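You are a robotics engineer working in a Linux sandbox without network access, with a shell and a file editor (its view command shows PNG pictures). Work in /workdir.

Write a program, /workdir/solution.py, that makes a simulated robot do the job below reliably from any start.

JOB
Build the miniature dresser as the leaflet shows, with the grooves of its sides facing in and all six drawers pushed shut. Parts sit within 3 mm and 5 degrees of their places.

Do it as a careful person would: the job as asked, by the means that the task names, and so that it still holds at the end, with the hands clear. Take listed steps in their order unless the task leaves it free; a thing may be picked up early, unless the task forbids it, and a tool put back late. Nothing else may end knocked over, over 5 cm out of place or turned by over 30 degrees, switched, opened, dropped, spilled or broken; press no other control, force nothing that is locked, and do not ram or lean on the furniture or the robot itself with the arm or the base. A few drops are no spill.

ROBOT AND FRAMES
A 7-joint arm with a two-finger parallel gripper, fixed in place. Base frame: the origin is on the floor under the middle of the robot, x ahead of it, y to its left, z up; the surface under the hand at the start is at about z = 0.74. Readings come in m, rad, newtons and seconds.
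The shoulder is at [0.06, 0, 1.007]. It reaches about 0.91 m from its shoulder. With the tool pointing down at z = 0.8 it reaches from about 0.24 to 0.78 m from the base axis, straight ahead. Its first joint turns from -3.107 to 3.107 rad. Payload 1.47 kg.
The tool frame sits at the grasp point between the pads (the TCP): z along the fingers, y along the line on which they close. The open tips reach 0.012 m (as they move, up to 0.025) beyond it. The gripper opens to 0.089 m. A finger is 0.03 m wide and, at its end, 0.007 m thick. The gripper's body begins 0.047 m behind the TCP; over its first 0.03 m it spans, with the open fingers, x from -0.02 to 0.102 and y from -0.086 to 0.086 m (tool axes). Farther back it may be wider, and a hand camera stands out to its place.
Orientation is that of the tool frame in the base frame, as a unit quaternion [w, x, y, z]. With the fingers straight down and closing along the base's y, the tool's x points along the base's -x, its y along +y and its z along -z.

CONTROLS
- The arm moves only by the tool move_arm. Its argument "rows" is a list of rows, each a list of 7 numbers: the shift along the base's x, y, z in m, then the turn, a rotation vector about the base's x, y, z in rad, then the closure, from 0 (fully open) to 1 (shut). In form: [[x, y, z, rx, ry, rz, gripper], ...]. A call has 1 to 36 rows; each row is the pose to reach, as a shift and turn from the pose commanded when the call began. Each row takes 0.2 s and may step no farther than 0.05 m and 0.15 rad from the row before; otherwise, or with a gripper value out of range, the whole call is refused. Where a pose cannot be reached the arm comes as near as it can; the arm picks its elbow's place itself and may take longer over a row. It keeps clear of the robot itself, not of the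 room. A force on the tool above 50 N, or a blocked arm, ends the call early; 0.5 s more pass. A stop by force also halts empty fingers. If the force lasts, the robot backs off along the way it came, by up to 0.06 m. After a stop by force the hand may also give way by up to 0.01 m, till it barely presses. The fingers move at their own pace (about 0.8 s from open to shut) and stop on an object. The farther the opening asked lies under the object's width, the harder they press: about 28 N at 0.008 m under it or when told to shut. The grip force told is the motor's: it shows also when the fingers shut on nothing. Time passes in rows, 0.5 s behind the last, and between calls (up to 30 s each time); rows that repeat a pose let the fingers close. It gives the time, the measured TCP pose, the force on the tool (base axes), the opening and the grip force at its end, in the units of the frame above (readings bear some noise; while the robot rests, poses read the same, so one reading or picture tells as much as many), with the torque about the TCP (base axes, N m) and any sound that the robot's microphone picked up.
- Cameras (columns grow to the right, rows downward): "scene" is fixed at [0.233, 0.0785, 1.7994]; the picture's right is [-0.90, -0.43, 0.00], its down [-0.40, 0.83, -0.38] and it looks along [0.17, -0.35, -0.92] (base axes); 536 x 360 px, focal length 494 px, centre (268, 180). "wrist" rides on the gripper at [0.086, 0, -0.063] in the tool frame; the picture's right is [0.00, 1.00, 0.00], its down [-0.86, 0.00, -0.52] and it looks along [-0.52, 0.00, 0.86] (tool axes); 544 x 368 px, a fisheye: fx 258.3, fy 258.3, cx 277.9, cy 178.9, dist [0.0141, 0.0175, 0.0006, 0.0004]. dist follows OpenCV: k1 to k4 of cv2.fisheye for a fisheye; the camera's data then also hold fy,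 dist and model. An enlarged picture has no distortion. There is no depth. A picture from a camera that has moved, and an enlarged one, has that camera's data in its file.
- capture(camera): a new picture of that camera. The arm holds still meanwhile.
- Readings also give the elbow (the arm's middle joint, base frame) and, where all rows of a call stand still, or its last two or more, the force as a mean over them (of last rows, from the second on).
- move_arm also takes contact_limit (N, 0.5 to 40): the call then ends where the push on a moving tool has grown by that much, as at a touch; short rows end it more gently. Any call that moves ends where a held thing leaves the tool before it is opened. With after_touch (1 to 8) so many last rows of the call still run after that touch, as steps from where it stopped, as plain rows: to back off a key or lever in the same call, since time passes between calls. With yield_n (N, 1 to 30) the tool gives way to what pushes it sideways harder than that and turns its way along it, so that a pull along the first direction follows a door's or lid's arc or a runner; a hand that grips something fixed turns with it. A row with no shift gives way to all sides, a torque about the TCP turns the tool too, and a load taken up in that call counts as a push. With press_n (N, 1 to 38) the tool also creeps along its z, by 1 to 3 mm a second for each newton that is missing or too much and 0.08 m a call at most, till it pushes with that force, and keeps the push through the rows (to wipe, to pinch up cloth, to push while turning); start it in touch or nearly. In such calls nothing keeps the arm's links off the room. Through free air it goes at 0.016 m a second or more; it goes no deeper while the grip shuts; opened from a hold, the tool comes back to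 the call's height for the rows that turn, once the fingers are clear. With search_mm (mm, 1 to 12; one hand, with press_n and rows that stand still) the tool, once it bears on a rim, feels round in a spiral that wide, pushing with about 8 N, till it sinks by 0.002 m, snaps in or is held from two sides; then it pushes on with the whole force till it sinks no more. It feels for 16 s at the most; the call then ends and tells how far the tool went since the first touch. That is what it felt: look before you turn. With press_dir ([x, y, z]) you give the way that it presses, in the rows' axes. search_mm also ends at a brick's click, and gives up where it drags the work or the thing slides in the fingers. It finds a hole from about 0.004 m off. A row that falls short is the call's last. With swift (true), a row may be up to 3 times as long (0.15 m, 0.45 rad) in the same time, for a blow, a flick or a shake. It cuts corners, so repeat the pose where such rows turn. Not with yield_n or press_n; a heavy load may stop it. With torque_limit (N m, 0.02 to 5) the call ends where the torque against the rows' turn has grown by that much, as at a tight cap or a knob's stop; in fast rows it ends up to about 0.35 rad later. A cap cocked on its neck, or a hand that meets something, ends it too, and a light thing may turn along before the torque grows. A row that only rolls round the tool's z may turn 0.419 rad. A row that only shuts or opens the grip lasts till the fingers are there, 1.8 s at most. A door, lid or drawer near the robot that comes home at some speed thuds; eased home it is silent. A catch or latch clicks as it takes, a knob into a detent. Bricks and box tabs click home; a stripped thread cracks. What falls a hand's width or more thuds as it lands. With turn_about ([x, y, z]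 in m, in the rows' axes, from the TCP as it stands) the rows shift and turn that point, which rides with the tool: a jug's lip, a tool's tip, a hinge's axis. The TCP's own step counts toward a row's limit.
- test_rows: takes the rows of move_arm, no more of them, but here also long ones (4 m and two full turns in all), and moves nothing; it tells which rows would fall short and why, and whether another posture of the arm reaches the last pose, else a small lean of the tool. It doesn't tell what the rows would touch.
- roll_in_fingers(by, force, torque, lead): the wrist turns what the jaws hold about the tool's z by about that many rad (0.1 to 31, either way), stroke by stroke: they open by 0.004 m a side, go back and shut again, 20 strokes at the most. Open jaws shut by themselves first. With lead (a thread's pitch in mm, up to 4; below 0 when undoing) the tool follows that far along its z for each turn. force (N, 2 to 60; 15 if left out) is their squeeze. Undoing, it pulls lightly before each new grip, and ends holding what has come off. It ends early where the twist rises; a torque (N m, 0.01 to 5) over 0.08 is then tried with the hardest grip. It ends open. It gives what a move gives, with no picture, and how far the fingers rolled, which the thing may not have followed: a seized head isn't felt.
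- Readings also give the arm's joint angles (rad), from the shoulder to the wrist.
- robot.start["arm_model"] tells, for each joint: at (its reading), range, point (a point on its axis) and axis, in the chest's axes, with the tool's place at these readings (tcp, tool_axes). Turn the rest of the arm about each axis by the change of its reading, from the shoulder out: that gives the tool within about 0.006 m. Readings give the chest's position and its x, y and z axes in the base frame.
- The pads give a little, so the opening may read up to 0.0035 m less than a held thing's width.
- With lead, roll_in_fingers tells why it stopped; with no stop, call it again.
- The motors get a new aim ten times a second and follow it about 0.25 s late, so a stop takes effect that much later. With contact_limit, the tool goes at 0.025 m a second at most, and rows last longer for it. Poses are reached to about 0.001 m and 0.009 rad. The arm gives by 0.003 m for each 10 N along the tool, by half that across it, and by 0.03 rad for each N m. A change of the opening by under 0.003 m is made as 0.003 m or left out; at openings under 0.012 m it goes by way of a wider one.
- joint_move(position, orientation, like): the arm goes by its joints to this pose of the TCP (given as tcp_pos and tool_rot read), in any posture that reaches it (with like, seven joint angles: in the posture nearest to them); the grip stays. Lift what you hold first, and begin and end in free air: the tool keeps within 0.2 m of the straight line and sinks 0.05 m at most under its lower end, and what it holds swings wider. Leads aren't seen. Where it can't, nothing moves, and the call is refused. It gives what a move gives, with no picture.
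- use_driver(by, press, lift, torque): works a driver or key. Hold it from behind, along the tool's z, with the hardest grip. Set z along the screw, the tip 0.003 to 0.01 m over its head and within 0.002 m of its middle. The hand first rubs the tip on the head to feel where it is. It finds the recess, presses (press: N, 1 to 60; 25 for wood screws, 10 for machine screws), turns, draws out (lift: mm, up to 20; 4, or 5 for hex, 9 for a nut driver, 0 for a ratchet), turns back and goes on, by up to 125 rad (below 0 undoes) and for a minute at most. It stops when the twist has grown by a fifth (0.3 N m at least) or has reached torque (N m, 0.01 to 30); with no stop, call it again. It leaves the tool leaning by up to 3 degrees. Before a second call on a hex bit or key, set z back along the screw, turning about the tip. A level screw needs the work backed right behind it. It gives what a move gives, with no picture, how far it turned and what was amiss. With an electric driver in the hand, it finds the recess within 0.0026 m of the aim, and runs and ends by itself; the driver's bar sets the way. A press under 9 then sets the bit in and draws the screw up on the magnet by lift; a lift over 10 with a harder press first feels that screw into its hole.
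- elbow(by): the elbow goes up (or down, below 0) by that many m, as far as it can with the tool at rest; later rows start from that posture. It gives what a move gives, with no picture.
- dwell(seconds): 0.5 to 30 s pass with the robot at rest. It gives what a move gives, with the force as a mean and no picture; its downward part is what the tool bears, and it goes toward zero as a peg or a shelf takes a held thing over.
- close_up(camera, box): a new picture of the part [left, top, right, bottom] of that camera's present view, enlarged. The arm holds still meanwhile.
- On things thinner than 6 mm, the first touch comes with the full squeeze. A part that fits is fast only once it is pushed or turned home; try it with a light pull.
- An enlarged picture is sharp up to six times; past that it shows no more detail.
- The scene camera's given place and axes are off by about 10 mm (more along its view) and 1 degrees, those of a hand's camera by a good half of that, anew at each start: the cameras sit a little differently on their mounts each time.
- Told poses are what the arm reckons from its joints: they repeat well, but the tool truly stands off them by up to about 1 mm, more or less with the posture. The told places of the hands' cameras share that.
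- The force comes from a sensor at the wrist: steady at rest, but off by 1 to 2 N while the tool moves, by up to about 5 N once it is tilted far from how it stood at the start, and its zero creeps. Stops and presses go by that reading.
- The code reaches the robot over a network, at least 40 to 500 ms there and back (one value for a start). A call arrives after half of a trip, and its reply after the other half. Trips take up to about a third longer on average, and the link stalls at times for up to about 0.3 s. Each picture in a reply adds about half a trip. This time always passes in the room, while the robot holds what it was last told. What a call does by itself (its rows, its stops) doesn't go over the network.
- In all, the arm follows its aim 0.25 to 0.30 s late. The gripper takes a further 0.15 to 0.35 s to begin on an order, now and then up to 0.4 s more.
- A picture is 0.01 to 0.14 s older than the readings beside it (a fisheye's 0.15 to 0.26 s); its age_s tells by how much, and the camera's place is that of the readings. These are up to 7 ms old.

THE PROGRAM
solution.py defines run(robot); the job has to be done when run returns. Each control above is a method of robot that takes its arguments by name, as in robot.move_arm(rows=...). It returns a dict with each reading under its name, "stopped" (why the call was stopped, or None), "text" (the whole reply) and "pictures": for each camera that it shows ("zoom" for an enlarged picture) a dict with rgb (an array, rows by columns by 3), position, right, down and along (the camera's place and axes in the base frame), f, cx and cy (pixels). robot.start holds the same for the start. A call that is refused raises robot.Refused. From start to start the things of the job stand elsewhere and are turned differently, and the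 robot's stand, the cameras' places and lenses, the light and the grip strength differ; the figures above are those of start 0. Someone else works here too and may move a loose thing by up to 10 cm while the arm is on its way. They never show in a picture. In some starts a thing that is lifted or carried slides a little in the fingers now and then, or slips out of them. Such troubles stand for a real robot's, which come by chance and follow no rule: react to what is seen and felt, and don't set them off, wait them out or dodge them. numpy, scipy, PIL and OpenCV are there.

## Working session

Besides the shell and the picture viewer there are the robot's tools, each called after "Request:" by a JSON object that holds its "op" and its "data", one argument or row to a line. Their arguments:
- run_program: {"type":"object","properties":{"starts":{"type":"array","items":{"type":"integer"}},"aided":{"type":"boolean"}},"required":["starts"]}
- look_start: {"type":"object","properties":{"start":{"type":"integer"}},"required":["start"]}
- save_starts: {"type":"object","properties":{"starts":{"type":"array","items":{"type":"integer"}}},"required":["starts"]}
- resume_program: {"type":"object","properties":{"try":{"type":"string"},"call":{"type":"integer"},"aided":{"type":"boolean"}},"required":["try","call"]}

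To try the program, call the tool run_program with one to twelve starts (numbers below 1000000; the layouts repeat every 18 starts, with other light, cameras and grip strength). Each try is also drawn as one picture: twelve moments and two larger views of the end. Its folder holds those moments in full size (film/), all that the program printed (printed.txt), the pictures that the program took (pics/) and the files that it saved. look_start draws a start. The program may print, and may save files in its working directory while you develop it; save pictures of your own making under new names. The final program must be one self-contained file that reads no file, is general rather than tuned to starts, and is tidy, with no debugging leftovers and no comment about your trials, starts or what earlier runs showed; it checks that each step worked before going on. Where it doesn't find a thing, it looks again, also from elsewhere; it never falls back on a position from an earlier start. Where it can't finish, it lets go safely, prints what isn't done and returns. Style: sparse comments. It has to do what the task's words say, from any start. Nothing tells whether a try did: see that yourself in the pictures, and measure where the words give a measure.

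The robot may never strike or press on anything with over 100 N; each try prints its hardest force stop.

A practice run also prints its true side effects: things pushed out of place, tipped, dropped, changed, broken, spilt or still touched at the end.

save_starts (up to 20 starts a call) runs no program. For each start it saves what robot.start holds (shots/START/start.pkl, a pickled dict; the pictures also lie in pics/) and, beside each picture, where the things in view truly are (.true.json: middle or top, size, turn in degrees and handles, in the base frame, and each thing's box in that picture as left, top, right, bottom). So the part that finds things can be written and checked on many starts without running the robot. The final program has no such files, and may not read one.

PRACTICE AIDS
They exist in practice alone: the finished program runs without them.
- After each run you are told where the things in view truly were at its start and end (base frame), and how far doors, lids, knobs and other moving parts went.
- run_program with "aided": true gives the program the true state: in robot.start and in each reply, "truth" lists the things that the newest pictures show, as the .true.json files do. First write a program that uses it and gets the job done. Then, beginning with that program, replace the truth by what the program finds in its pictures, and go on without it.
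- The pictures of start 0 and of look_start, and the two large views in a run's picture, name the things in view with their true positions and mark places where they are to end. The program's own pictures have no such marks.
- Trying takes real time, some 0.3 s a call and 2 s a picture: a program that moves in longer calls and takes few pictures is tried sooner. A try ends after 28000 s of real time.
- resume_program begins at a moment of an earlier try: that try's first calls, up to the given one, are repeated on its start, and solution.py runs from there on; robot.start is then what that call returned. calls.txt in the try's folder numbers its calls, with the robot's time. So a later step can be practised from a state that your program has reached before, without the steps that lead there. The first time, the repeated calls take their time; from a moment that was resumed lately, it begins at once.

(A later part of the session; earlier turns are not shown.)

View /workdir/tmp/m.png

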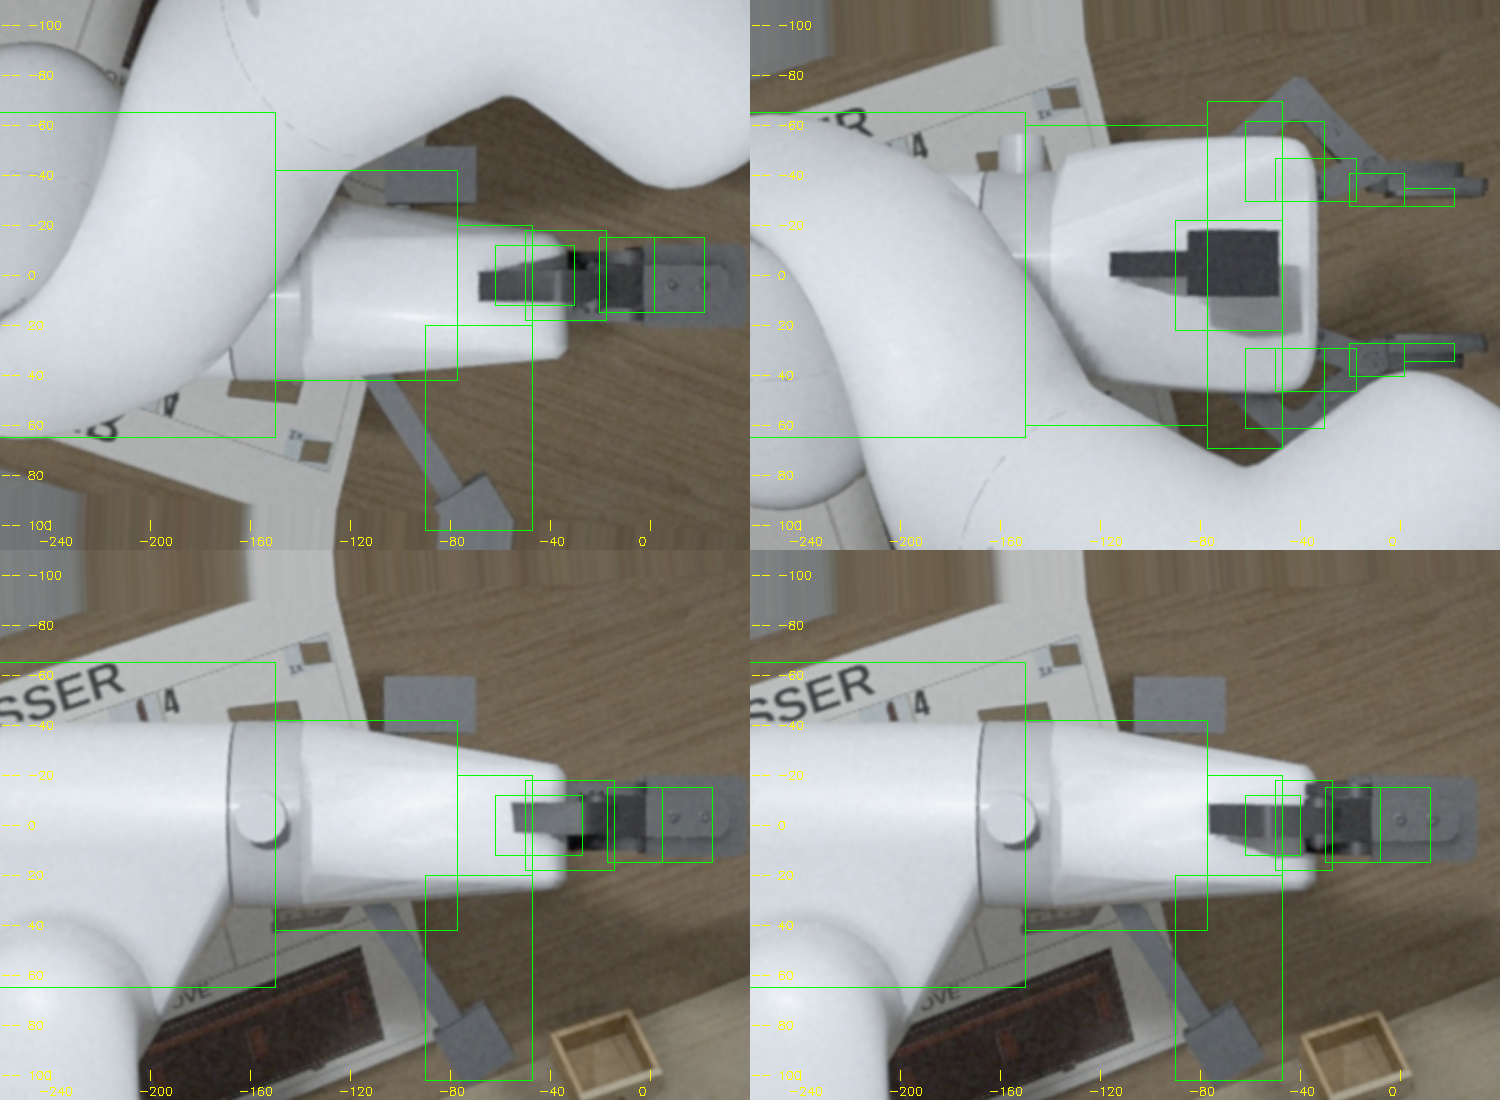

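```bash
cd /workdir && wc -l src/*.py && cat src/20_parts.py src/25_kinds.py
```

```text
   180 src/10_geom.py
    79 src/20_parts.py
   152 src/25_kinds.py
   186 src/30_vision.py
   104 src/35_search.py
   170 src/40_arm.py
   232 src/50_bench.py
   226 src/60_scout.py
   318 src/65_plan.py
   473 src/70_job.py
  2120 total
# ---------------------------------------------------------------- the kit and the hand (mm)
# The dresser's frame lies in the middle of the base's top: x to the right, y to the back, z up.

WORKTOP, BOARD, TABLE, ABOVE_ALL = 740.0, -20.0, -29.0, 105.0
STANDOFF, PRESS = 60.0, 20.0
HEIGHT, GROOVES, GROOVE = 90.2, (29.5, 61.2), 5.1
DOWN = frame([[0, -1, 0], [-1, 0, 0], [0, 0, -1]])
CAMERA = frame([[0, -0.856, -0.517], [1, 0, 0], [0, -0.517, 0.856]], (0.086, 0, -0.063))


def panel(thick, faces):
    return Shape([box(pm(thick), pm(48), (0, HEIGHT)),
                  loft(2, (-12.8, pm(thick - 4), pm(28)), (-9.8, pm(thick), pm(32)), (0, pm(thick), pm(32))),
                  loft(2, (HEIGHT, pm(thick), pm(20)), (HEIGHT + 7, pm(thick), pm(20)),
                       (HEIGHT + 10, pm(thick - 4), pm(16)))],
                 [box(pm(3, s * (thick - 3) / 2), pm(48), pm(GROOVE, z)) for s in faces for z in GROOVES])


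def rail():
    xs = np.linspace(-62, 62, 13)
    tops = 16.4 + 4.6 * np.cos(xs * np.pi / 62)
    return Shape([loft(0, (a, pm(5), (0, h)), (b, pm(5), (0, k))) for a, b, h, k in zip(xs, xs[1:], tops, tops[1:])]
                 + [loft(2, (-8, pm(11.4, x), pm(2.4)), (-6, pm(14, x), pm(5)), (0, pm(14, x), pm(5)))
                    for x in (-31, 31)])


MORTISES = ((-61, 8.5), (0, 10.5), (61, 8.5))
BASE = Shape([box(pm(148), pm(66), (BOARD, 0))],
             [box(pm(w, x), pm(32.5, -3), (-14, 0)) for x, w in MORTISES] + [box(pm(130.6), pm(4.5, 23.6), (-12, 0))])
SIDE, DIVIDER, RAIL = panel(8, [1]), panel(10, [-1, 1]), rail()
BACK = Shape([loft(2, (0, pm(128.3), pm(2.3)), (1.6, pm(130), pm(4)), (100.4, pm(130), pm(4)),
                   (102, pm(130), pm(2.3)))])
TOP = Shape([box(pm(144), pm(58), (0, 9))],
            [box(pm(w, x), pm(20.5, -2), (0, 9)) for x, w in MORTISES]
            + [box(pm(14.5, x), pm(5.5, 19), (0, 9)) for x in (-31, 31)])
SHELF = Shape([loft(1, (-24, pm(55), pm(2.1)), (-22.2, pm(57.4), pm(4.5)), (22.2, pm(57.4), pm(4.5)),
                    (24, pm(55), pm(2.1)))])
DRAWER = Shape([loft(1, (-24, pm(51), (0, 26)), (21.75, pm(51), (0, 26)), (24, pm(48), (1.5, 24.5)))],
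               [box(pm(45), (-19.1, 19.4), (3, 26))])
KNOB = [lathe(13, (-32.2, 3.6), (-29.6, 4.6), (-26.3, 2.1)), lathe(13, (-26.3, 2.1), (-24, 2.1))]
RIM = np.array([(s * x, y, 26) for s in (-1, 1) for y in range(-15, 16, 5) for x in (24, 20.5)]) * MM
DECK = box(pm(846), (-222, 99), (TABLE - 60, BOARD))


def leaflet(left, right, foot):
    """The room that the leaflet takes up as it leans back on its stand."""
    return loft(2, (TABLE, (left, right), (foot, foot + 210)), (275, (left, right), (foot + 165, foot + 210)))


def tip(opening):
    """How far the fingertips reach beyond the TCP at this opening."""
    return np.sqrt(55 ** 2 - (opening / 2 - 9) ** 2) - 30


class Hand(Body):
    """Fingers, gripper, camera and wrist at one opening, in the tool's frame."""

    made = {}

    def __init__(self, opening):
        end, solids = tip(opening), []
        for s in (-1, 1):
            def out(a, b):
                return sorted((s * (opening / 2 + a), s * (opening / 2 + b)))
            solids += [box(pm(30), out(0, 7), (end - 20, end)), box(pm(30), out(0, 13), (end - 42, end - 20)),
                       box(pm(36), out(2, 19), (-50, end - 39)), box(pm(24), out(2, 34), (-62, end - 52))]
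        self.shown = Body(solids + [box((-20, 29), pm(70), (-60, -47))])
        super().__init__(solids + [box(pm(40), pm(max(110, opening + 84)), (-77, -47)),
                                   box((20, 102), pm(44), (-90, -47)), box(pm(84), pm(120), (-150, -77)),
                                   box(pm(130), pm(130), (-320, -150))])

    @classmethod
    def at(cls, opening):
        key = round(opening)
        if key not in cls.made:
            cls.made[key] = cls(key)
        return cls.made[key]


class Grasp:
    """A hold on a part: the tool's pose in the part's frame, and the width between the pads."""

    def __init__(self, pose, width, cost=0.0):
        self.pose, self.width, self.cost = pose, width, cost


def pinch(pads, side, lean, width, cost):
    """A grasp from the middle of the pads, the camera's side (0 is the front) and the lean towards it."""
    return Grasp(shift(*pads) @ turn("z", side) @ DOWN @ turn("y", -lean) @ shift(z=10 - tip(width)), width, cost)


def handles(shape):
    """Grasps all round a small part, for moving it to a better place."""
    size, found = (shape.high - shape.low) / MM, []
    for side, lean in itertools.product((0, 90, 180, 270), (0, 20, -20, 45, -45, 135, -135)):
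        width, depth = size[:2] if side % 180 == 0 else size[1::-1]
        corner = [0, -np.sign(lean) * (depth / 2 - 9) * (abs(lean) > 20), np.sign(90 - abs(lean)) * (size[2] / 2 - 6)]
        if width < 70:
            found.append(pinch(shape.middle / MM + apply(turn("z", side), corner), side, lean, width, abs(lean) / 45))
    return found


def panel_grasps(thick):
    """Grasps on a side or the divider: by its edges, and by its faces for when it has fallen on an edge."""
    return ([pinch((0, 0, HEIGHT - below), side, lean, 48, abs(lean) / 25) for side in (90, 270)
             for lean, below in ((0, 22), (12, 22), (-12, 22), (25, 22), (-25, 22), (45, 12), (-45, 12))]
            + [pinch((0, y, HEIGHT - 14), side, lean * np.sign(y) * np.sign(side - 90), thick, 3)
               for y in (-11, 11) for side in (0, 180) for lean in (38, 50)])


def lying_handles(thick):
    """Grasps from above on a side or the divider that lies on a face or on an edge."""
    return [pinch(apply(turn("z", side), [0, -np.sign(lean) * out, 45 + along]), side, lean, width,
                  abs(abs(lean) - 90) / 45 + abs(along) / 25)
            for side, width, out in ((0, thick, 13), (180, thick, 13), (90, 48, 0), (270, 48, 0))
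            for lean in (70, 90, 110, -70, -90, -110) for along in (0, -28, 28)]


class Kind:
    """A sort of part: its shape, wood and number, the turns that leave it the same, how it rests and is held."""

    def __init__(self, name, shape, wood, count=0, same="", rests=(), grasps=(), knob=None):
        self.name, self.shape, self.wood, self.count = name, shape, np.array(wood), count
        self.rests, self.grasps = rests, list(grasps)
        self.bulk = Shape(shape.solids + knob, shape.holes) if knob else shape
        self.front = Shape(knob) if knob else shape
        self.same = [np.eye(4)] + [self.turned(axis, 180) for axis in same]
        width, depth, _ = shape.high - shape.low
        self.thin = depth < 6 * MM
        self.turns = [self.turned("z", yaw) @ self.turned("x", flip) for flip in (0, 180)
                      for yaw in range(0, 360, 90 if abs(width - depth) < 5 * MM else 180)]
        self.twins = [self]

    def turned(self, axis, degrees):
        centre = frame(pos=self.shape.middle)
        return centre @ turn(axis, degrees) @ inv(centre)


# Hues as log(R/G) and log(G/B) less the board's, each with its spread.
RED, DARK, PALE = ((0.42, 0.12), (0.12, 0.16)), ((0.08, -0.08), (0.07, 0.05)), ((0.07, 0.14), (0.1, 0.11))
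UPRIGHT, BACK_DOWN, SIDE_DOWN = np.eye(4), turn("x", -90), turn("y", 90)
TUMBLED = [BACK_DOWN, SIDE_DOWN, turn("y", -90), turn("x", 180), turn("xy", (90, 20)), turn("xy", (90, -20))]
PROPPED = [turn(axis, angle) for axis in "xy" for angle in (27, -27)]
ON_TOP = HEIGHT + 9 - BOARD
PANEL_RESTS = [(UPRIGHT, 0), (SIDE_DOWN, 0), (BACK_DOWN, 0)]

KINDS = {k.name: k for k in (
    Kind("base", BASE, DARK),
    Kind("side", SIDE, RED, 2, "", PANEL_RESTS, panel_grasps(8)),
    Kind("divider", DIVIDER, RED, 1, "z", PANEL_RESTS, panel_grasps(10)),
    Kind("back", BACK, PALE, 1, "xyz", [(turn("x", 3), 0), (BACK_DOWN, 0)],
         [pinch((x, 0, z), side, lean, 4, abs(lean) / 25 + (x * (180 - side) < 0) / 2 + (z - 78) / 9)
          for x in (-31, 31) for z in (78, 87) for side in (90, 270) for lean in (0, 12, -12, 22, -22)]),
    Kind("top", TOP, DARK, 1, "y", [(UPRIGHT, 9), (UPRIGHT, 0)],
         [pinch((x, 0, z), side, lean, 58, abs(lean) / 15 + abs(x) / 10)
          for x in (0, -48, 48) for side in (90, 270) for lean, z in ((0, 8), (0, 11), (10, 10), (-10, 10))]),
    Kind("shelf", SHELF, PALE, 4, "xyz", [(UPRIGHT, 9), (UPRIGHT, 0)],
         [pinch((0, -25, 5.3), 0, lean, 57.4, abs(lean - 10) / 10) for lean in (10, 6, 14, 0)]),
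    Kind("drawer", DRAWER, PALE, 6, "", [(UPRIGHT, 0), (UPRIGHT, -9)] + [(rot, 0) for rot in TUMBLED + PROPPED],
         [pinch((0, -21, z), 0, lean, 51, abs(lean - 15) / 15)
          for lean, z in ((15, 18), (8, 17), (25, 19.5), (35, 20.5))], KNOB),
    Kind("rail", RAIL, RED, 1, "z", [(UPRIGHT, 0), (BACK_DOWN, 0), (UPRIGHT, ON_TOP), (BACK_DOWN, ON_TOP)],
         [pinch((0, 0, 15), side, lean, 5, abs(lean) / 20) for side in (90, 270) for lean in (0, 12, -12)]))}
RACKED = ("side", "divider", "back")
KINDS["side"].twins = KINDS["divider"].twins = [KINDS["side"], KINDS["divider"]]

# For moving a part to a better place: the grasps, and the ways to set it down, each with the grasps that lead on.
HANDLES = {name: handles(KINDS[name].shape) for name in ("top", "shelf", "drawer")}
HANDLES["drawer"] += [pinch(pads, side + about, lean, wall, 1 + abs(lean) / 45)
                      for pads, side, wall in (((-24, 0, 25), 0, 3), ((24, 0, 25), 0, 3), ((0, 21.7, 25), 90, 4.6))
                      for about in (0, 180) for lean in (0, 18, -18, 50, -50)]
STAGES = {name: [(UPRIGHT, KINDS[name].grasps)] for name in HANDLES}
STAGES["drawer"] += [(rot, [g for g in HANDLES["drawer"] if g.pose[2, 2] < -0.6]) for rot in TUMBLED[:3]]
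HANDLES |= {"side": lying_handles(8), "divider": lying_handles(10)}
STAGES |= {name: [(turn(axis, angle), KINDS[name].grasps) for axis in "xy" for angle in (90, -90)]
           for name in ("side", "divider")}

# A fallen rail is taken by its edges (FLAT), laid on the top (LEDGE), tilted (SCOOPED) and taken again (SLANTED).
FLAT = [Grasp(inv(BACK_DOWN) @ pinch((0, 10.5, 9.4), side, 0, 21, 0).pose, 21) for side in (90, 270)]
LEDGE = shift(0, -19.5, HEIGHT + 11.5) @ turn("z", 180) @ BACK_DOWN
SCOOPED = shift(0, -31.5, HEIGHT + 11) @ turn("x", 73) @ shift(0, 8.5, -11.5)
SLANTED = [pinch((0, 0, 28.8), side, lean, 5, 0) for side in (90, 270) for lean in (40, -40)]

# Where a finger may go under a fallen back: a frame on its rim, with z inward, and the way across (mm).
RIMS = ([(shift(x, 0, 102) @ turn("y", 180), 102) for x in range(-48, 49, 16)]
        + [(shift(65, 0, z) @ turn("y", -90), 130) for z in range(15, 88, 12)])
SKEWS = (0, 25, -25, 45, -45)

# Offsets for one try after another: along the camera's line of sight, where doubt is greatest, and across it.
NUDGES = ((0, 0), (0, 0), (1.2, 0), (-1.2, 0), (0, 0.8), (0, -0.8), (2.4, 0), (-2.4, 0))


class Slot:
    """Where a part belongs. It engages `stroke` mm before its seat and is let go at one of the `stops`."""

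    def __init__(self, name, seat, stroke, stops=(0,), aside=0.0):
        self.name, self.kind, self.seat = name, KINDS[name.split()[-1]], seat
        self.stroke, self.stops, self.slides = stroke, stops, stops[0] > 0
        self.out = np.array([0, -1, 0] if self.slides else [0, 0, 1])
        self.approach = shift(y=aside) @ self.at(stroke + 15)
        self.nudges = [shift(b, 0, a) if self.slides else shift(a, b) for a, b in NUDGES]

    def at(self, out):
        return shift(*(self.out * out)) @ self.seat


COLUMNS = (("left", -31), ("right", 31))
FLOORS = (0.0, *(z + 2.0 for z in GROOVES))
SLOTS = ([Slot("left side", shift(-61, -3), 12.8), Slot("right side", shift(61, -3) @ turn("z", 180), 12.8),
          Slot("divider", shift(0, -3), 12.8), Slot("back", shift(0, 23.6, -12), 12, aside=4),
          Slot("top", shift(0, -1, HEIGHT), 10)]
         + [Slot(f"{tier} {column} shelf", shift(x, -3, z), 48, (25, 29))
            for tier, z in zip(("lower", "upper"), GROOVES) for column, x in COLUMNS]
         + [Slot(f"{tier} {column} drawer", shift(x, -3, z + 0.4), 48, (26, 30))
            for tier, z in zip(("bottom", "middle", "upper"), FLOORS) for column, x in COLUMNS]
         + [Slot("rail", shift(0, 18, HEIGHT + 9), 8)])


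class Part:
    def __init__(self, kind, pose):
        self.kind, self.pose, self.slot, self.moves = kind, pose, None, 0

    @property
    def centre(self):
        return apply(self.pose, self.kind.shape.middle)

    @property
    def corners(self):
        return apply(self.pose, self.kind.bulk.corners)
```

```bash
cd /workdir && cat src/65_plan.py
```

```text
# ---------------------------------------------------------------- choosing how to take and bring a part

class Pick:
    """A way to take a part: its pose (of those that look alike), the grasp, and the room at each finger."""

    def __init__(self, part, pose, grasp, room, cost):
        self.part, self.grasp, self.room, self.cost = part, grasp, room, cost
        self.joints, self.hold, self.slid, self.rack = None, inv(grasp.pose), False, None
        self.aim(pose)

    def aim(self, pose):
        self.pose, self.tool = pose, pose @ self.grasp.pose

    def legs(self):
        """The tool's way in, up to where it grips."""
        return [(self.tool @ shift(z=-45), 10), (self.tool, 5)]

    def stations(self):
        return [self.tool @ shift(z=-STANDOFF), self.tool, shift(z=25) @ self.tool]


class Hook(Pick):
    """A pick of a fallen back: the lower finger goes under its rim at a slope, and raises it about its far edge."""

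    def __init__(self, part, pose, rim, hand, slope, board):
        (self.rim, self.across), self.hand, self.slope, self.board = rim, hand, slope, board
        self.full = 22 - 11 * abs(hand[0, 2])
        super().__init__(part, pose, Grasp(self.rim @ shift(z=self.full) @ hand @ shift(z=-tip(4)), 4), 13, 0)

    def aim(self, pose):
        """The finger goes as far under the rim as the board allows."""
        self.pose, self.bite = pose, 0.0
        spare = (apply(self.phase(0)[1], Hand.at(4 + 2 * self.room).corners)[:, 2].min() - self.board) / MM
        self.bite = min(self.full - 9, (spare - 1) / np.sin(self.slope * DEG))
        self.inward = (pose @ self.rim)[:3, 2] * [1, 1, 0]
        self.tool = shift(*(-5 * self.inward)) @ self.phase(0)[1]

    def phase(self, share):
        """The back's and the tool's poses at this share of the way up."""
        hinge, opening = self.rim @ shift(0, -2, self.across), 4 + 2 * self.room
        start = np.arcsin(-(self.pose @ hinge)[2, 2]) / DEG
        angle, drop = share * max(0.0, 65 - start), apply(self.pose, BACK.corners)[:, 2].min() - self.board
        pose = frame(pos=(0, 0, -share * max(0.0, drop))) @ self.pose @ hinge @ turn("x", angle)
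        return pose @ inv(hinge), (pose @ shift(z=-self.across) @ turn("x", max(7.0, self.slope - start - angle))
                                   @ shift(0, opening / 2, self.bite + share * (self.full - self.bite)) @ self.hand
                                   @ shift(z=-tip(opening)))

    def legs(self):
        arc = [(shift(*(3 * (1 - s) * self.inward)) @ self.phase(s)[1], 3 if s else 2) for s in np.linspace(0, 1, 9)]
        return [(self.tool @ shift(z=-25), 8), (self.tool, 2)] + arc

    def stations(self):
        return [self.tool @ shift(z=-STANDOFF), self.tool, self.phase(0.5)[1], self.phase(1)[1]]


Way = collections.namedtuple("Way", "joints cost stop")


def tight(clearance):
    return max(0.0, 5 - clearance) ** 2 / 8


def awkward(q):
    return abs(q[2]) + 2 * max(0, 0.9 - q[3]) + 2 * max(0, q[3] - 2.7) + 2 * max(0, abs(q[6]) - 2.7)


class Planner(Scout):
    def strain(self, poses):
        """A posture that carries the tool through these poses, with its cost; None if there is none."""
        best = None
        for first in self.arm.chain.postures(poses[0]):
            path = [first] + [self.arm.chain.solve(pose, first) for pose in poses[1:]]
            if all(q is not None and apart(q, first) < 1.2 for q in path):
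                cost = 0.15 * apart(first, self.arm.joints) + max(map(awkward, path))
                if best is None or cost < best.cost:
                    best = Way(first, cost, 0)
        return best

    def way_in(self, slot, part, grasp, need):
        """How to fit a part that is held like this; None if it can't be done."""
        cloud, first = self.cloud(part), self.site @ slot.approach @ grasp.pose
        shut, wide = Hand.at(grasp.width), Hand.at(grasp.width + 8)
        if self.hidden(part, (first @ CAMERA)[:3, 3], self.site @ slot.approach) > 0.3:
            return None
        for stop in slot.stops:
            last = self.site @ slot.at(stop) @ grasp.pose
            coming = [between(first, last, s) for s in (0, 0.5, 1)]
            leaving = coming if slot.slides else [last @ shift(z=-back) for back in (0, 15, 35)]
            clear = min(self.clearance(hand, pose, cloud) for hand, poses in ((shut, coming), (wide, leaving))
                        for pose in poses)
            way = self.strain([first, last, shift(z=25) @ first]) if clear > need else None
            if way:
                return Way(way.joints, way.cost + tight(clear) + 0.1 * (stop - slot.stops[0]), stop)
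        return None

    def way_down(self, part, pose, grasp):
        """How to set down a part that is held like this; None if it can't be done."""
        cloud, tool = self.cloud(part), pose @ grasp.pose
        clear = min(self.clearance(Hand.at(grasp.width + more), tool @ shift(z=-back), cloud)
                    for more, back in ((0, 0), (8, 0), (8, 25)))
        return self.strain([shift(z=25) @ tool, tool, tool @ shift(z=-STANDOFF)]) if clear > 0.8 else None

    def raised(self, part, pose, grasp):
        """The grasp, moved up until the fingers clear what the part lies on; None if too little is left to hold."""
        rise = 1.7 - self.clearance(Hand.at(grasp.width), pose @ grasp.pose, np.zeros((0, 3)))
        if rise <= 0:
            return grasp
        moved = inv(pose) @ shift(z=rise) @ pose @ grasp.pose
        x, y, z = apply(inv(moved), part.kind.shape.points).T / MM
        held = (np.abs(x) < 14) & (y > grasp.width / 2 - 1.5) & (np.abs(z - tip(grasp.width) + 10) < 9)
        return Grasp(moved, grasp.width, grasp.cost + rise / 10) if held.sum() >= 5 else None

    def picks(self, part, grasps):
        """The ways to take this part with a clear hand, whether in reach or not."""
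        cloud, others = self.cloud(), self.cloud(part)
        for same, grasp in itertools.product(part.kind.same, grasps):
            pose = part.pose @ same
            grasp = (pose @ grasp.pose)[2, 2] < -0.6 and self.raised(part, pose, grasp)
            if not grasp:
                continue
            tool = pose @ grasp.pose
            clear, room = max((min(self.clearance(Hand.at(grasp.width + 2 * room), tool @ shift(z=-back), cloud)
                                   for back in (0, 25)), room) for room in (9, 7, 5, 3.5))
            clear = min(clear, self.clearance(Hand.at(grasp.width), tool, others))
            if clear > 1.5 and self.clearance(Hand.at(grasp.width + 4), tool, cloud) > 1:
                pick = Pick(part, pose, grasp, room, grasp.cost + tight(clear))
                pick.cost += self.risk(pick)
                yield pick

    def risk(self, pick):
        """What speaks against a pick: a hidden part, a rack where the fingers go, and failures of its like."""
        eye = (pick.tool @ shift(z=-STANDOFF) @ CAMERA)[:3, 3]
        racked = Hand.at(pick.grasp.width + 2 * pick.room).distance(apply(inv(pick.tool), self.racks)) < 0.5
        failures = sum(np.all(np.less(gap(pick.tool, other), (8, 4))) for other in self.failed)
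        return 2 * (self.hidden(pick.part, eye) + racked + failures)

    def choose(self, picks, onward):
        """The cheapest pick in reach for which there is a way onward."""
        best = None
        for pick in sorted(picks, key=lambda p: p.cost):
            if best and pick.cost >= best.cost:
                break
            way = self.strain(pick.stations())
            then = way and onward(pick)
            if then:
                pick.joints, pick.cost = way.joints, pick.cost + way.cost + then.cost
                best = pick if best is None or pick.cost < best.cost else best
        return best

    def blockers(self, slot, grasp=None):
        """The loose parts that lie where a part would come in, or the hand that holds it so."""
        bodies = [(slot.kind.bulk, pose) for pose in (slot.approach, slot.at(slot.stroke))]
        if grasp and slot.slides:
            bodies += [(Hand.at(grasp.width + 8), pose @ grasp.pose) for pose in (slot.approach, slot.at(slot.stops[0]))]
        return [p for p in self.loose if any(
            body.distance(apply(inv(self.site @ pose) @ p.pose, p.kind.bulk.skin)) < 5 for body, pose in bodies)]

    def plan(self, slot, parts):
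        blockers = self.blockers(slot)
        picks = [pick for part in parts if all(b is part for b in blockers)
                 for pick in self.picks(part, slot.kind.grasps)]
        need = 0.5 - 0.8 * min(self.setbacks, 3)
        return self.choose(picks, lambda pick: self.way_in(slot, pick.part, pick.grasp, need))

    def plan_flat(self, rails):
        return self.choose([pick for rail in rails for pick in self.picks(rail, FLAT)],
                           lambda pick: self.way_down(pick.part, self.site @ LEDGE, pick.grasp))

    def hooks(self, back):
        """The ways to raise a fallen back with a clear hand."""
        cloud, hand = self.cloud(back), Hand.at(30)
        low = np.vstack([cloud, self.racks])
        poses = [pose for same in back.kind.same if (pose := back.pose @ same)[2, 1] > 0]
        for pose, rim, skew, side, slope in itertools.product(poses, RIMS, SKEWS, (0, 180), (32, 40, 50, 60)):
            hook = Hook(back, pose, rim, turn("y", skew) @ turn("z", side), slope, self.board)
            grip = hook.bite + 22 - hook.full
            if grip > 4 and all(self.clearance(hand, tool, low) > 0.3 for tool in (hook.tool, hook.phase(0)[1])):
                way = [hook.phase(share) for share in (0.3, 0.65, 1)] + [(pose, hook.tool @ shift(z=-STANDOFF))]
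                if all(self.clearance(hand, tool, cloud) > 4 and BACK.distance(apply(inv(at), cloud)) > -1.5
                       for at, tool in way):
                    off = abs(apply(inv(rim[0]), BACK.middle)[0]) / (60 * MM)
                    hook.cost = off + abs(skew) / 40 + 12 / (grip * np.cos(slope * DEG)) + self.risk(hook)
                    yield hook

    def way_to_rack(self, pick):
        """How to stand a fallen part in an empty rack; None if it can't be done."""
        part, kind, ways = pick.part, pick.part.kind, []
        cloud, turns = self.cloud(part), kind.same + [kind.turned("z", 180)] * (len(kind.same) == 1)
        for stand, turned, along in itertools.product(self.stands, turns, (0, 20, -20) if kind.thin else (0,)):
            pose = stand.pose @ shift(x=along) @ turned
            tool = pose @ pick.grasp.pose
            if (stand.kind is kind and tool[2, 2] < -0.6 and kind.bulk.distance(apply(inv(pose), cloud)) > 2
                    and Hand.at(pick.grasp.width + 8).distance(apply(inv(tool), self.racks)) > 3
                    and (way := self.way_down(part, pose, pick.grasp))):
                ways.append((Way(way.joints, way.cost + abs(along) / 40, 0), pose))
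        if not ways:
            return None
        way, pose = min(ways, key=lambda w: w[0].cost)
        pick.rack = pose, way.joints
        return way

    def plan_rack(self, parts):
        """A pick of a fallen part that lets it be stood in a rack, from where it can be taken well."""
        fallen = [part for part in parts if abs(part.pose[2, 2]) < 0.95 and any(s.kind is part.kind for s in self.stands)]
        picks = [pick for part in fallen for pick in self.picks(part, part.kind.grasps)]
        return (self.choose(picks, self.way_to_rack)
                or self.choose([hook for part in fallen if part.kind.thin for hook in self.hooks(part)], self.way_to_rack))

    def free_places(self, part, taken, may_stay):
        """Spots on the open board, the handiest first."""
        spots = np.array([(x, y) for x in range(-360, 391, 15) for y in range(-185, 61, 15) if abs(x) > 135 or y < -165])
        points = apply(self.home, np.c_[spots, np.zeros(len(spots))] * MM)
        room = taken.query(points[:, :2])[0] / MM
        reach, way = norm(points[:, :2] - self.arm.chain.shoulder[:2], axis=1), norm(points - part.centre, axis=1)
        found = []
        for k in np.argsort(8 * np.abs(reach - 0.48) + (45 + part.kind.bulk.radius / MM - room).clip(0) / 20 + way):
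            if room[k] > 52 and (may_stay or way[k] > 0.07) and all(norm(spots[k] - other) > 50 for other in found):
                found.append(spots[k])
        return found[:6]

    @staticmethod
    def stages(part):
        """The ways to set a part down that a turn of the hand allows and that leave it no worse, the best first."""
        ups = np.array([(part.pose @ same)[2, :3] for same in part.kind.same])
        stages = [(rot, grasps) for rot, grasps in STAGES.get(part.kind.name, ())
                  if rot[2, 2] > ups[:, 2].max() - 0.7 and (ups @ rot[2, :3]).max() > -0.5]
        return sorted(stages, key=lambda stage: -2 * stage[0][2, 2] - (ups @ stage[0][2, :3]).max())

    @staticmethod
    def from_above(part):
        """Upright grasps across a part, however it lies."""
        shape, found = part.kind.bulk, []
        for k, along, side in itertools.product(range(3), (0, -0.22, 0.22), (90, 270)):
            axis = part.pose[:3, k] * (shape.high - shape.low)[k]
            tool = frame(pos=part.centre + along * axis) @ turn("z", np.arctan2(axis[1], axis[0]) / DEG + side) @ DOWN
            x, y, z = apply(inv(tool) @ part.pose, shape.skin).T / MM
            y, z = y[np.abs(x) < 15], z[np.abs(x) < 15]
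            depth = min(z.max(), z.min() + 30)
            low, high = y[z <= depth].min(), y[z <= depth].max()
            if abs(part.pose[2, k]) < 0.7 and high - low < 70:
                tool = tool @ shift(0, (low + high) / 2, depth - tip(high - low))
                found.append(Grasp(inv(part.pose) @ tool, high - low, 3 * abs(along)))
        return found

    def plan_stage(self, part, grasps, stages):
        """A pick and a resting pose on the open board, by one of these grasps and stages."""
        taken = cKDTree(np.vstack([self.cloud(part), self.racks])[:, :2])
        for rot, then in stages:
            rest = resting(part.kind.bulk, rot)
            shallow = (self.raised(part, self.home @ shift(y=-150) @ rest, grasp) for grasp in grasps)
            picks = list(self.picks(part, list(filter(None, shallow))))
            for spot in self.free_places(part, taken, bool(then)) if picks else ():
                goals = [self.home @ shift(*spot) @ turn("z", yaw) @ rest for yaw in range(0, 360, 30)]
                costs = [(self.prospect(part, goal, then) if then else gap(part.pose, goal)[1], goal) for goal in goals
                         if taken.query(apply(goal, part.kind.bulk.skin)[:, :2])[0].min() > 14 * MM]
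                for _, goal in sorted((c for c in costs if c[0] < np.inf), key=lambda c: c[0]):
                    if pick := self.choose(map(copy.copy, picks), lambda p: self.way_down(part, goal, p.grasp)):
                        return pick, goal
        return None

    def prospect(self, part, pose, grasps):
        """What it would cost to take the part at this pose."""
        was, part.pose = part.pose, pose
        best = self.choose(self.picks(part, grasps), lambda pick: Way(None, 0, 0))
        part.pose = was
        return best.cost if best else np.inf

    def presses(self, part, face):
        """The ways to set both fingertips on this face of a part, whose x runs along the part."""
        cloud, hand = self.cloud(part), Hand.at(PRESS)
        for share, side, lean in itertools.product((0, -0.4, 0.4), range(0, 360, 30), (0, 20, -20, 40, -40)):
            tool = (face @ shift(share * part.kind.shape.radius / MM) @ turn("z", side) @ DOWN @ turn("y", -lean)
                    @ shift(15 * np.sign(lean), 0, -tip(PRESS)))
            clear = min(hand.distance(apply(inv(tool @ shift(z=-back)), cloud)) for back in (0, 25, 50))
            if clear > 2 and self.clearance(hand, tool, cloud) > 0:
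                pick = Pick(part, part.pose, Grasp(inv(part.pose) @ tool, PRESS), 0, 2 * abs(share) + abs(lean) / 40)
                pick.cost += tight(clear) + self.risk(pick)
                yield pick

    def plan_drag(self, part, grasps):
        """A press on a flat part that is hemmed in, and a way to slide it to where one of these grasps takes it."""
        bulk, cloud, size = part.kind.bulk, self.cloud(part), (part.kind.shape.high - part.kind.shape.low) / MM
        along, up = part.pose[:3, np.argmax(size)], part.pose[:3, np.argmin(size)]
        up = up * np.sign(up[2])
        middle = frame(np.c_[along, np.cross(up, along), up], part.centre)
        presses = list(self.presses(part, middle @ shift(z=size.min() / 2))) if up[2] > 0.85 else []
        sink = (part.centre[2] - self.board) / MM - size.min() / 2
        flat, within = shift(z=-sink) @ level(middle), inv(middle) @ part.pose
        # It can slide off what it lies on, but not on to anything else.
        solid = np.vstack([cloud, self.racks])
        reach = np.repeat([MM, 20 * MM * (sink > 3)], [len(cloud), len(self.racks)])
        ahead = solid[bulk.solids[0].depth(apply(inv(flat @ within), solid)) > reach]
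        moves = itertools.product(range(16, 125, 7), range(0, 360, 30), (0, 25, -25, 50, -50, 80, -80))
        for length, heading, yaw in sorted(moves, key=lambda m: m[0] + abs(m[2])) if presses else ():
            way = [flat @ turn("z", heading) @ shift(s * length) @ turn("z", s * yaw - heading) @ within
                   for s in np.linspace(0, 1, 7)[1:]]
            x, y, _ = apply(inv(self.home) @ way[-1], bulk.middle)
            if (DECK.depth(np.array([x, y, (BOARD - 30) * MM])) < -25 * MM
                    and bulk.distance(apply(inv(way[-1]), solid)) > 3
                    and all(bulk.distance(apply(inv(pose), ahead)) > 0 for pose in way)
                    and self.prospect(part, way[-1], grasps) < 4):
                motions = [pose @ inv(flat @ within) for pose in way]
                clear = [copy.copy(pick) for pick in presses if all(
                    Hand.at(PRESS).distance(apply(inv(shift(z=-sink) @ m @ pick.tool), cloud)) > 2 for m in motions)]
                if pick := self.choose(clear, lambda p: self.strain([p.tool, motions[-1] @ p.tool])):
                    return pick, motions, way[-1]
        return None

    def plan_move(self, slot, part):
        """Plans a move after which the part is easier to fit, or is out of the way, or at least can settle."""
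        wanted = part.kind is slot.kind
        useful = [g for g in slot.kind.grasps if wanted and (
            self.way_in(slot, part, g, 0.5) or self.way_to_rack(Pick(part, part.pose, g, 0, 0)))]
        stages = [(rot, ([g for g in then if g in useful] or then) if wanted else None) for rot, then in self.stages(part)]
        return (self.plan_stage(part, HANDLES.get(part.kind.name, ()), stages)
                or self.plan_stage(part, self.from_above(part), [(frame((inv(self.home) @ part.pose)[:3, :3]), None)]))
```

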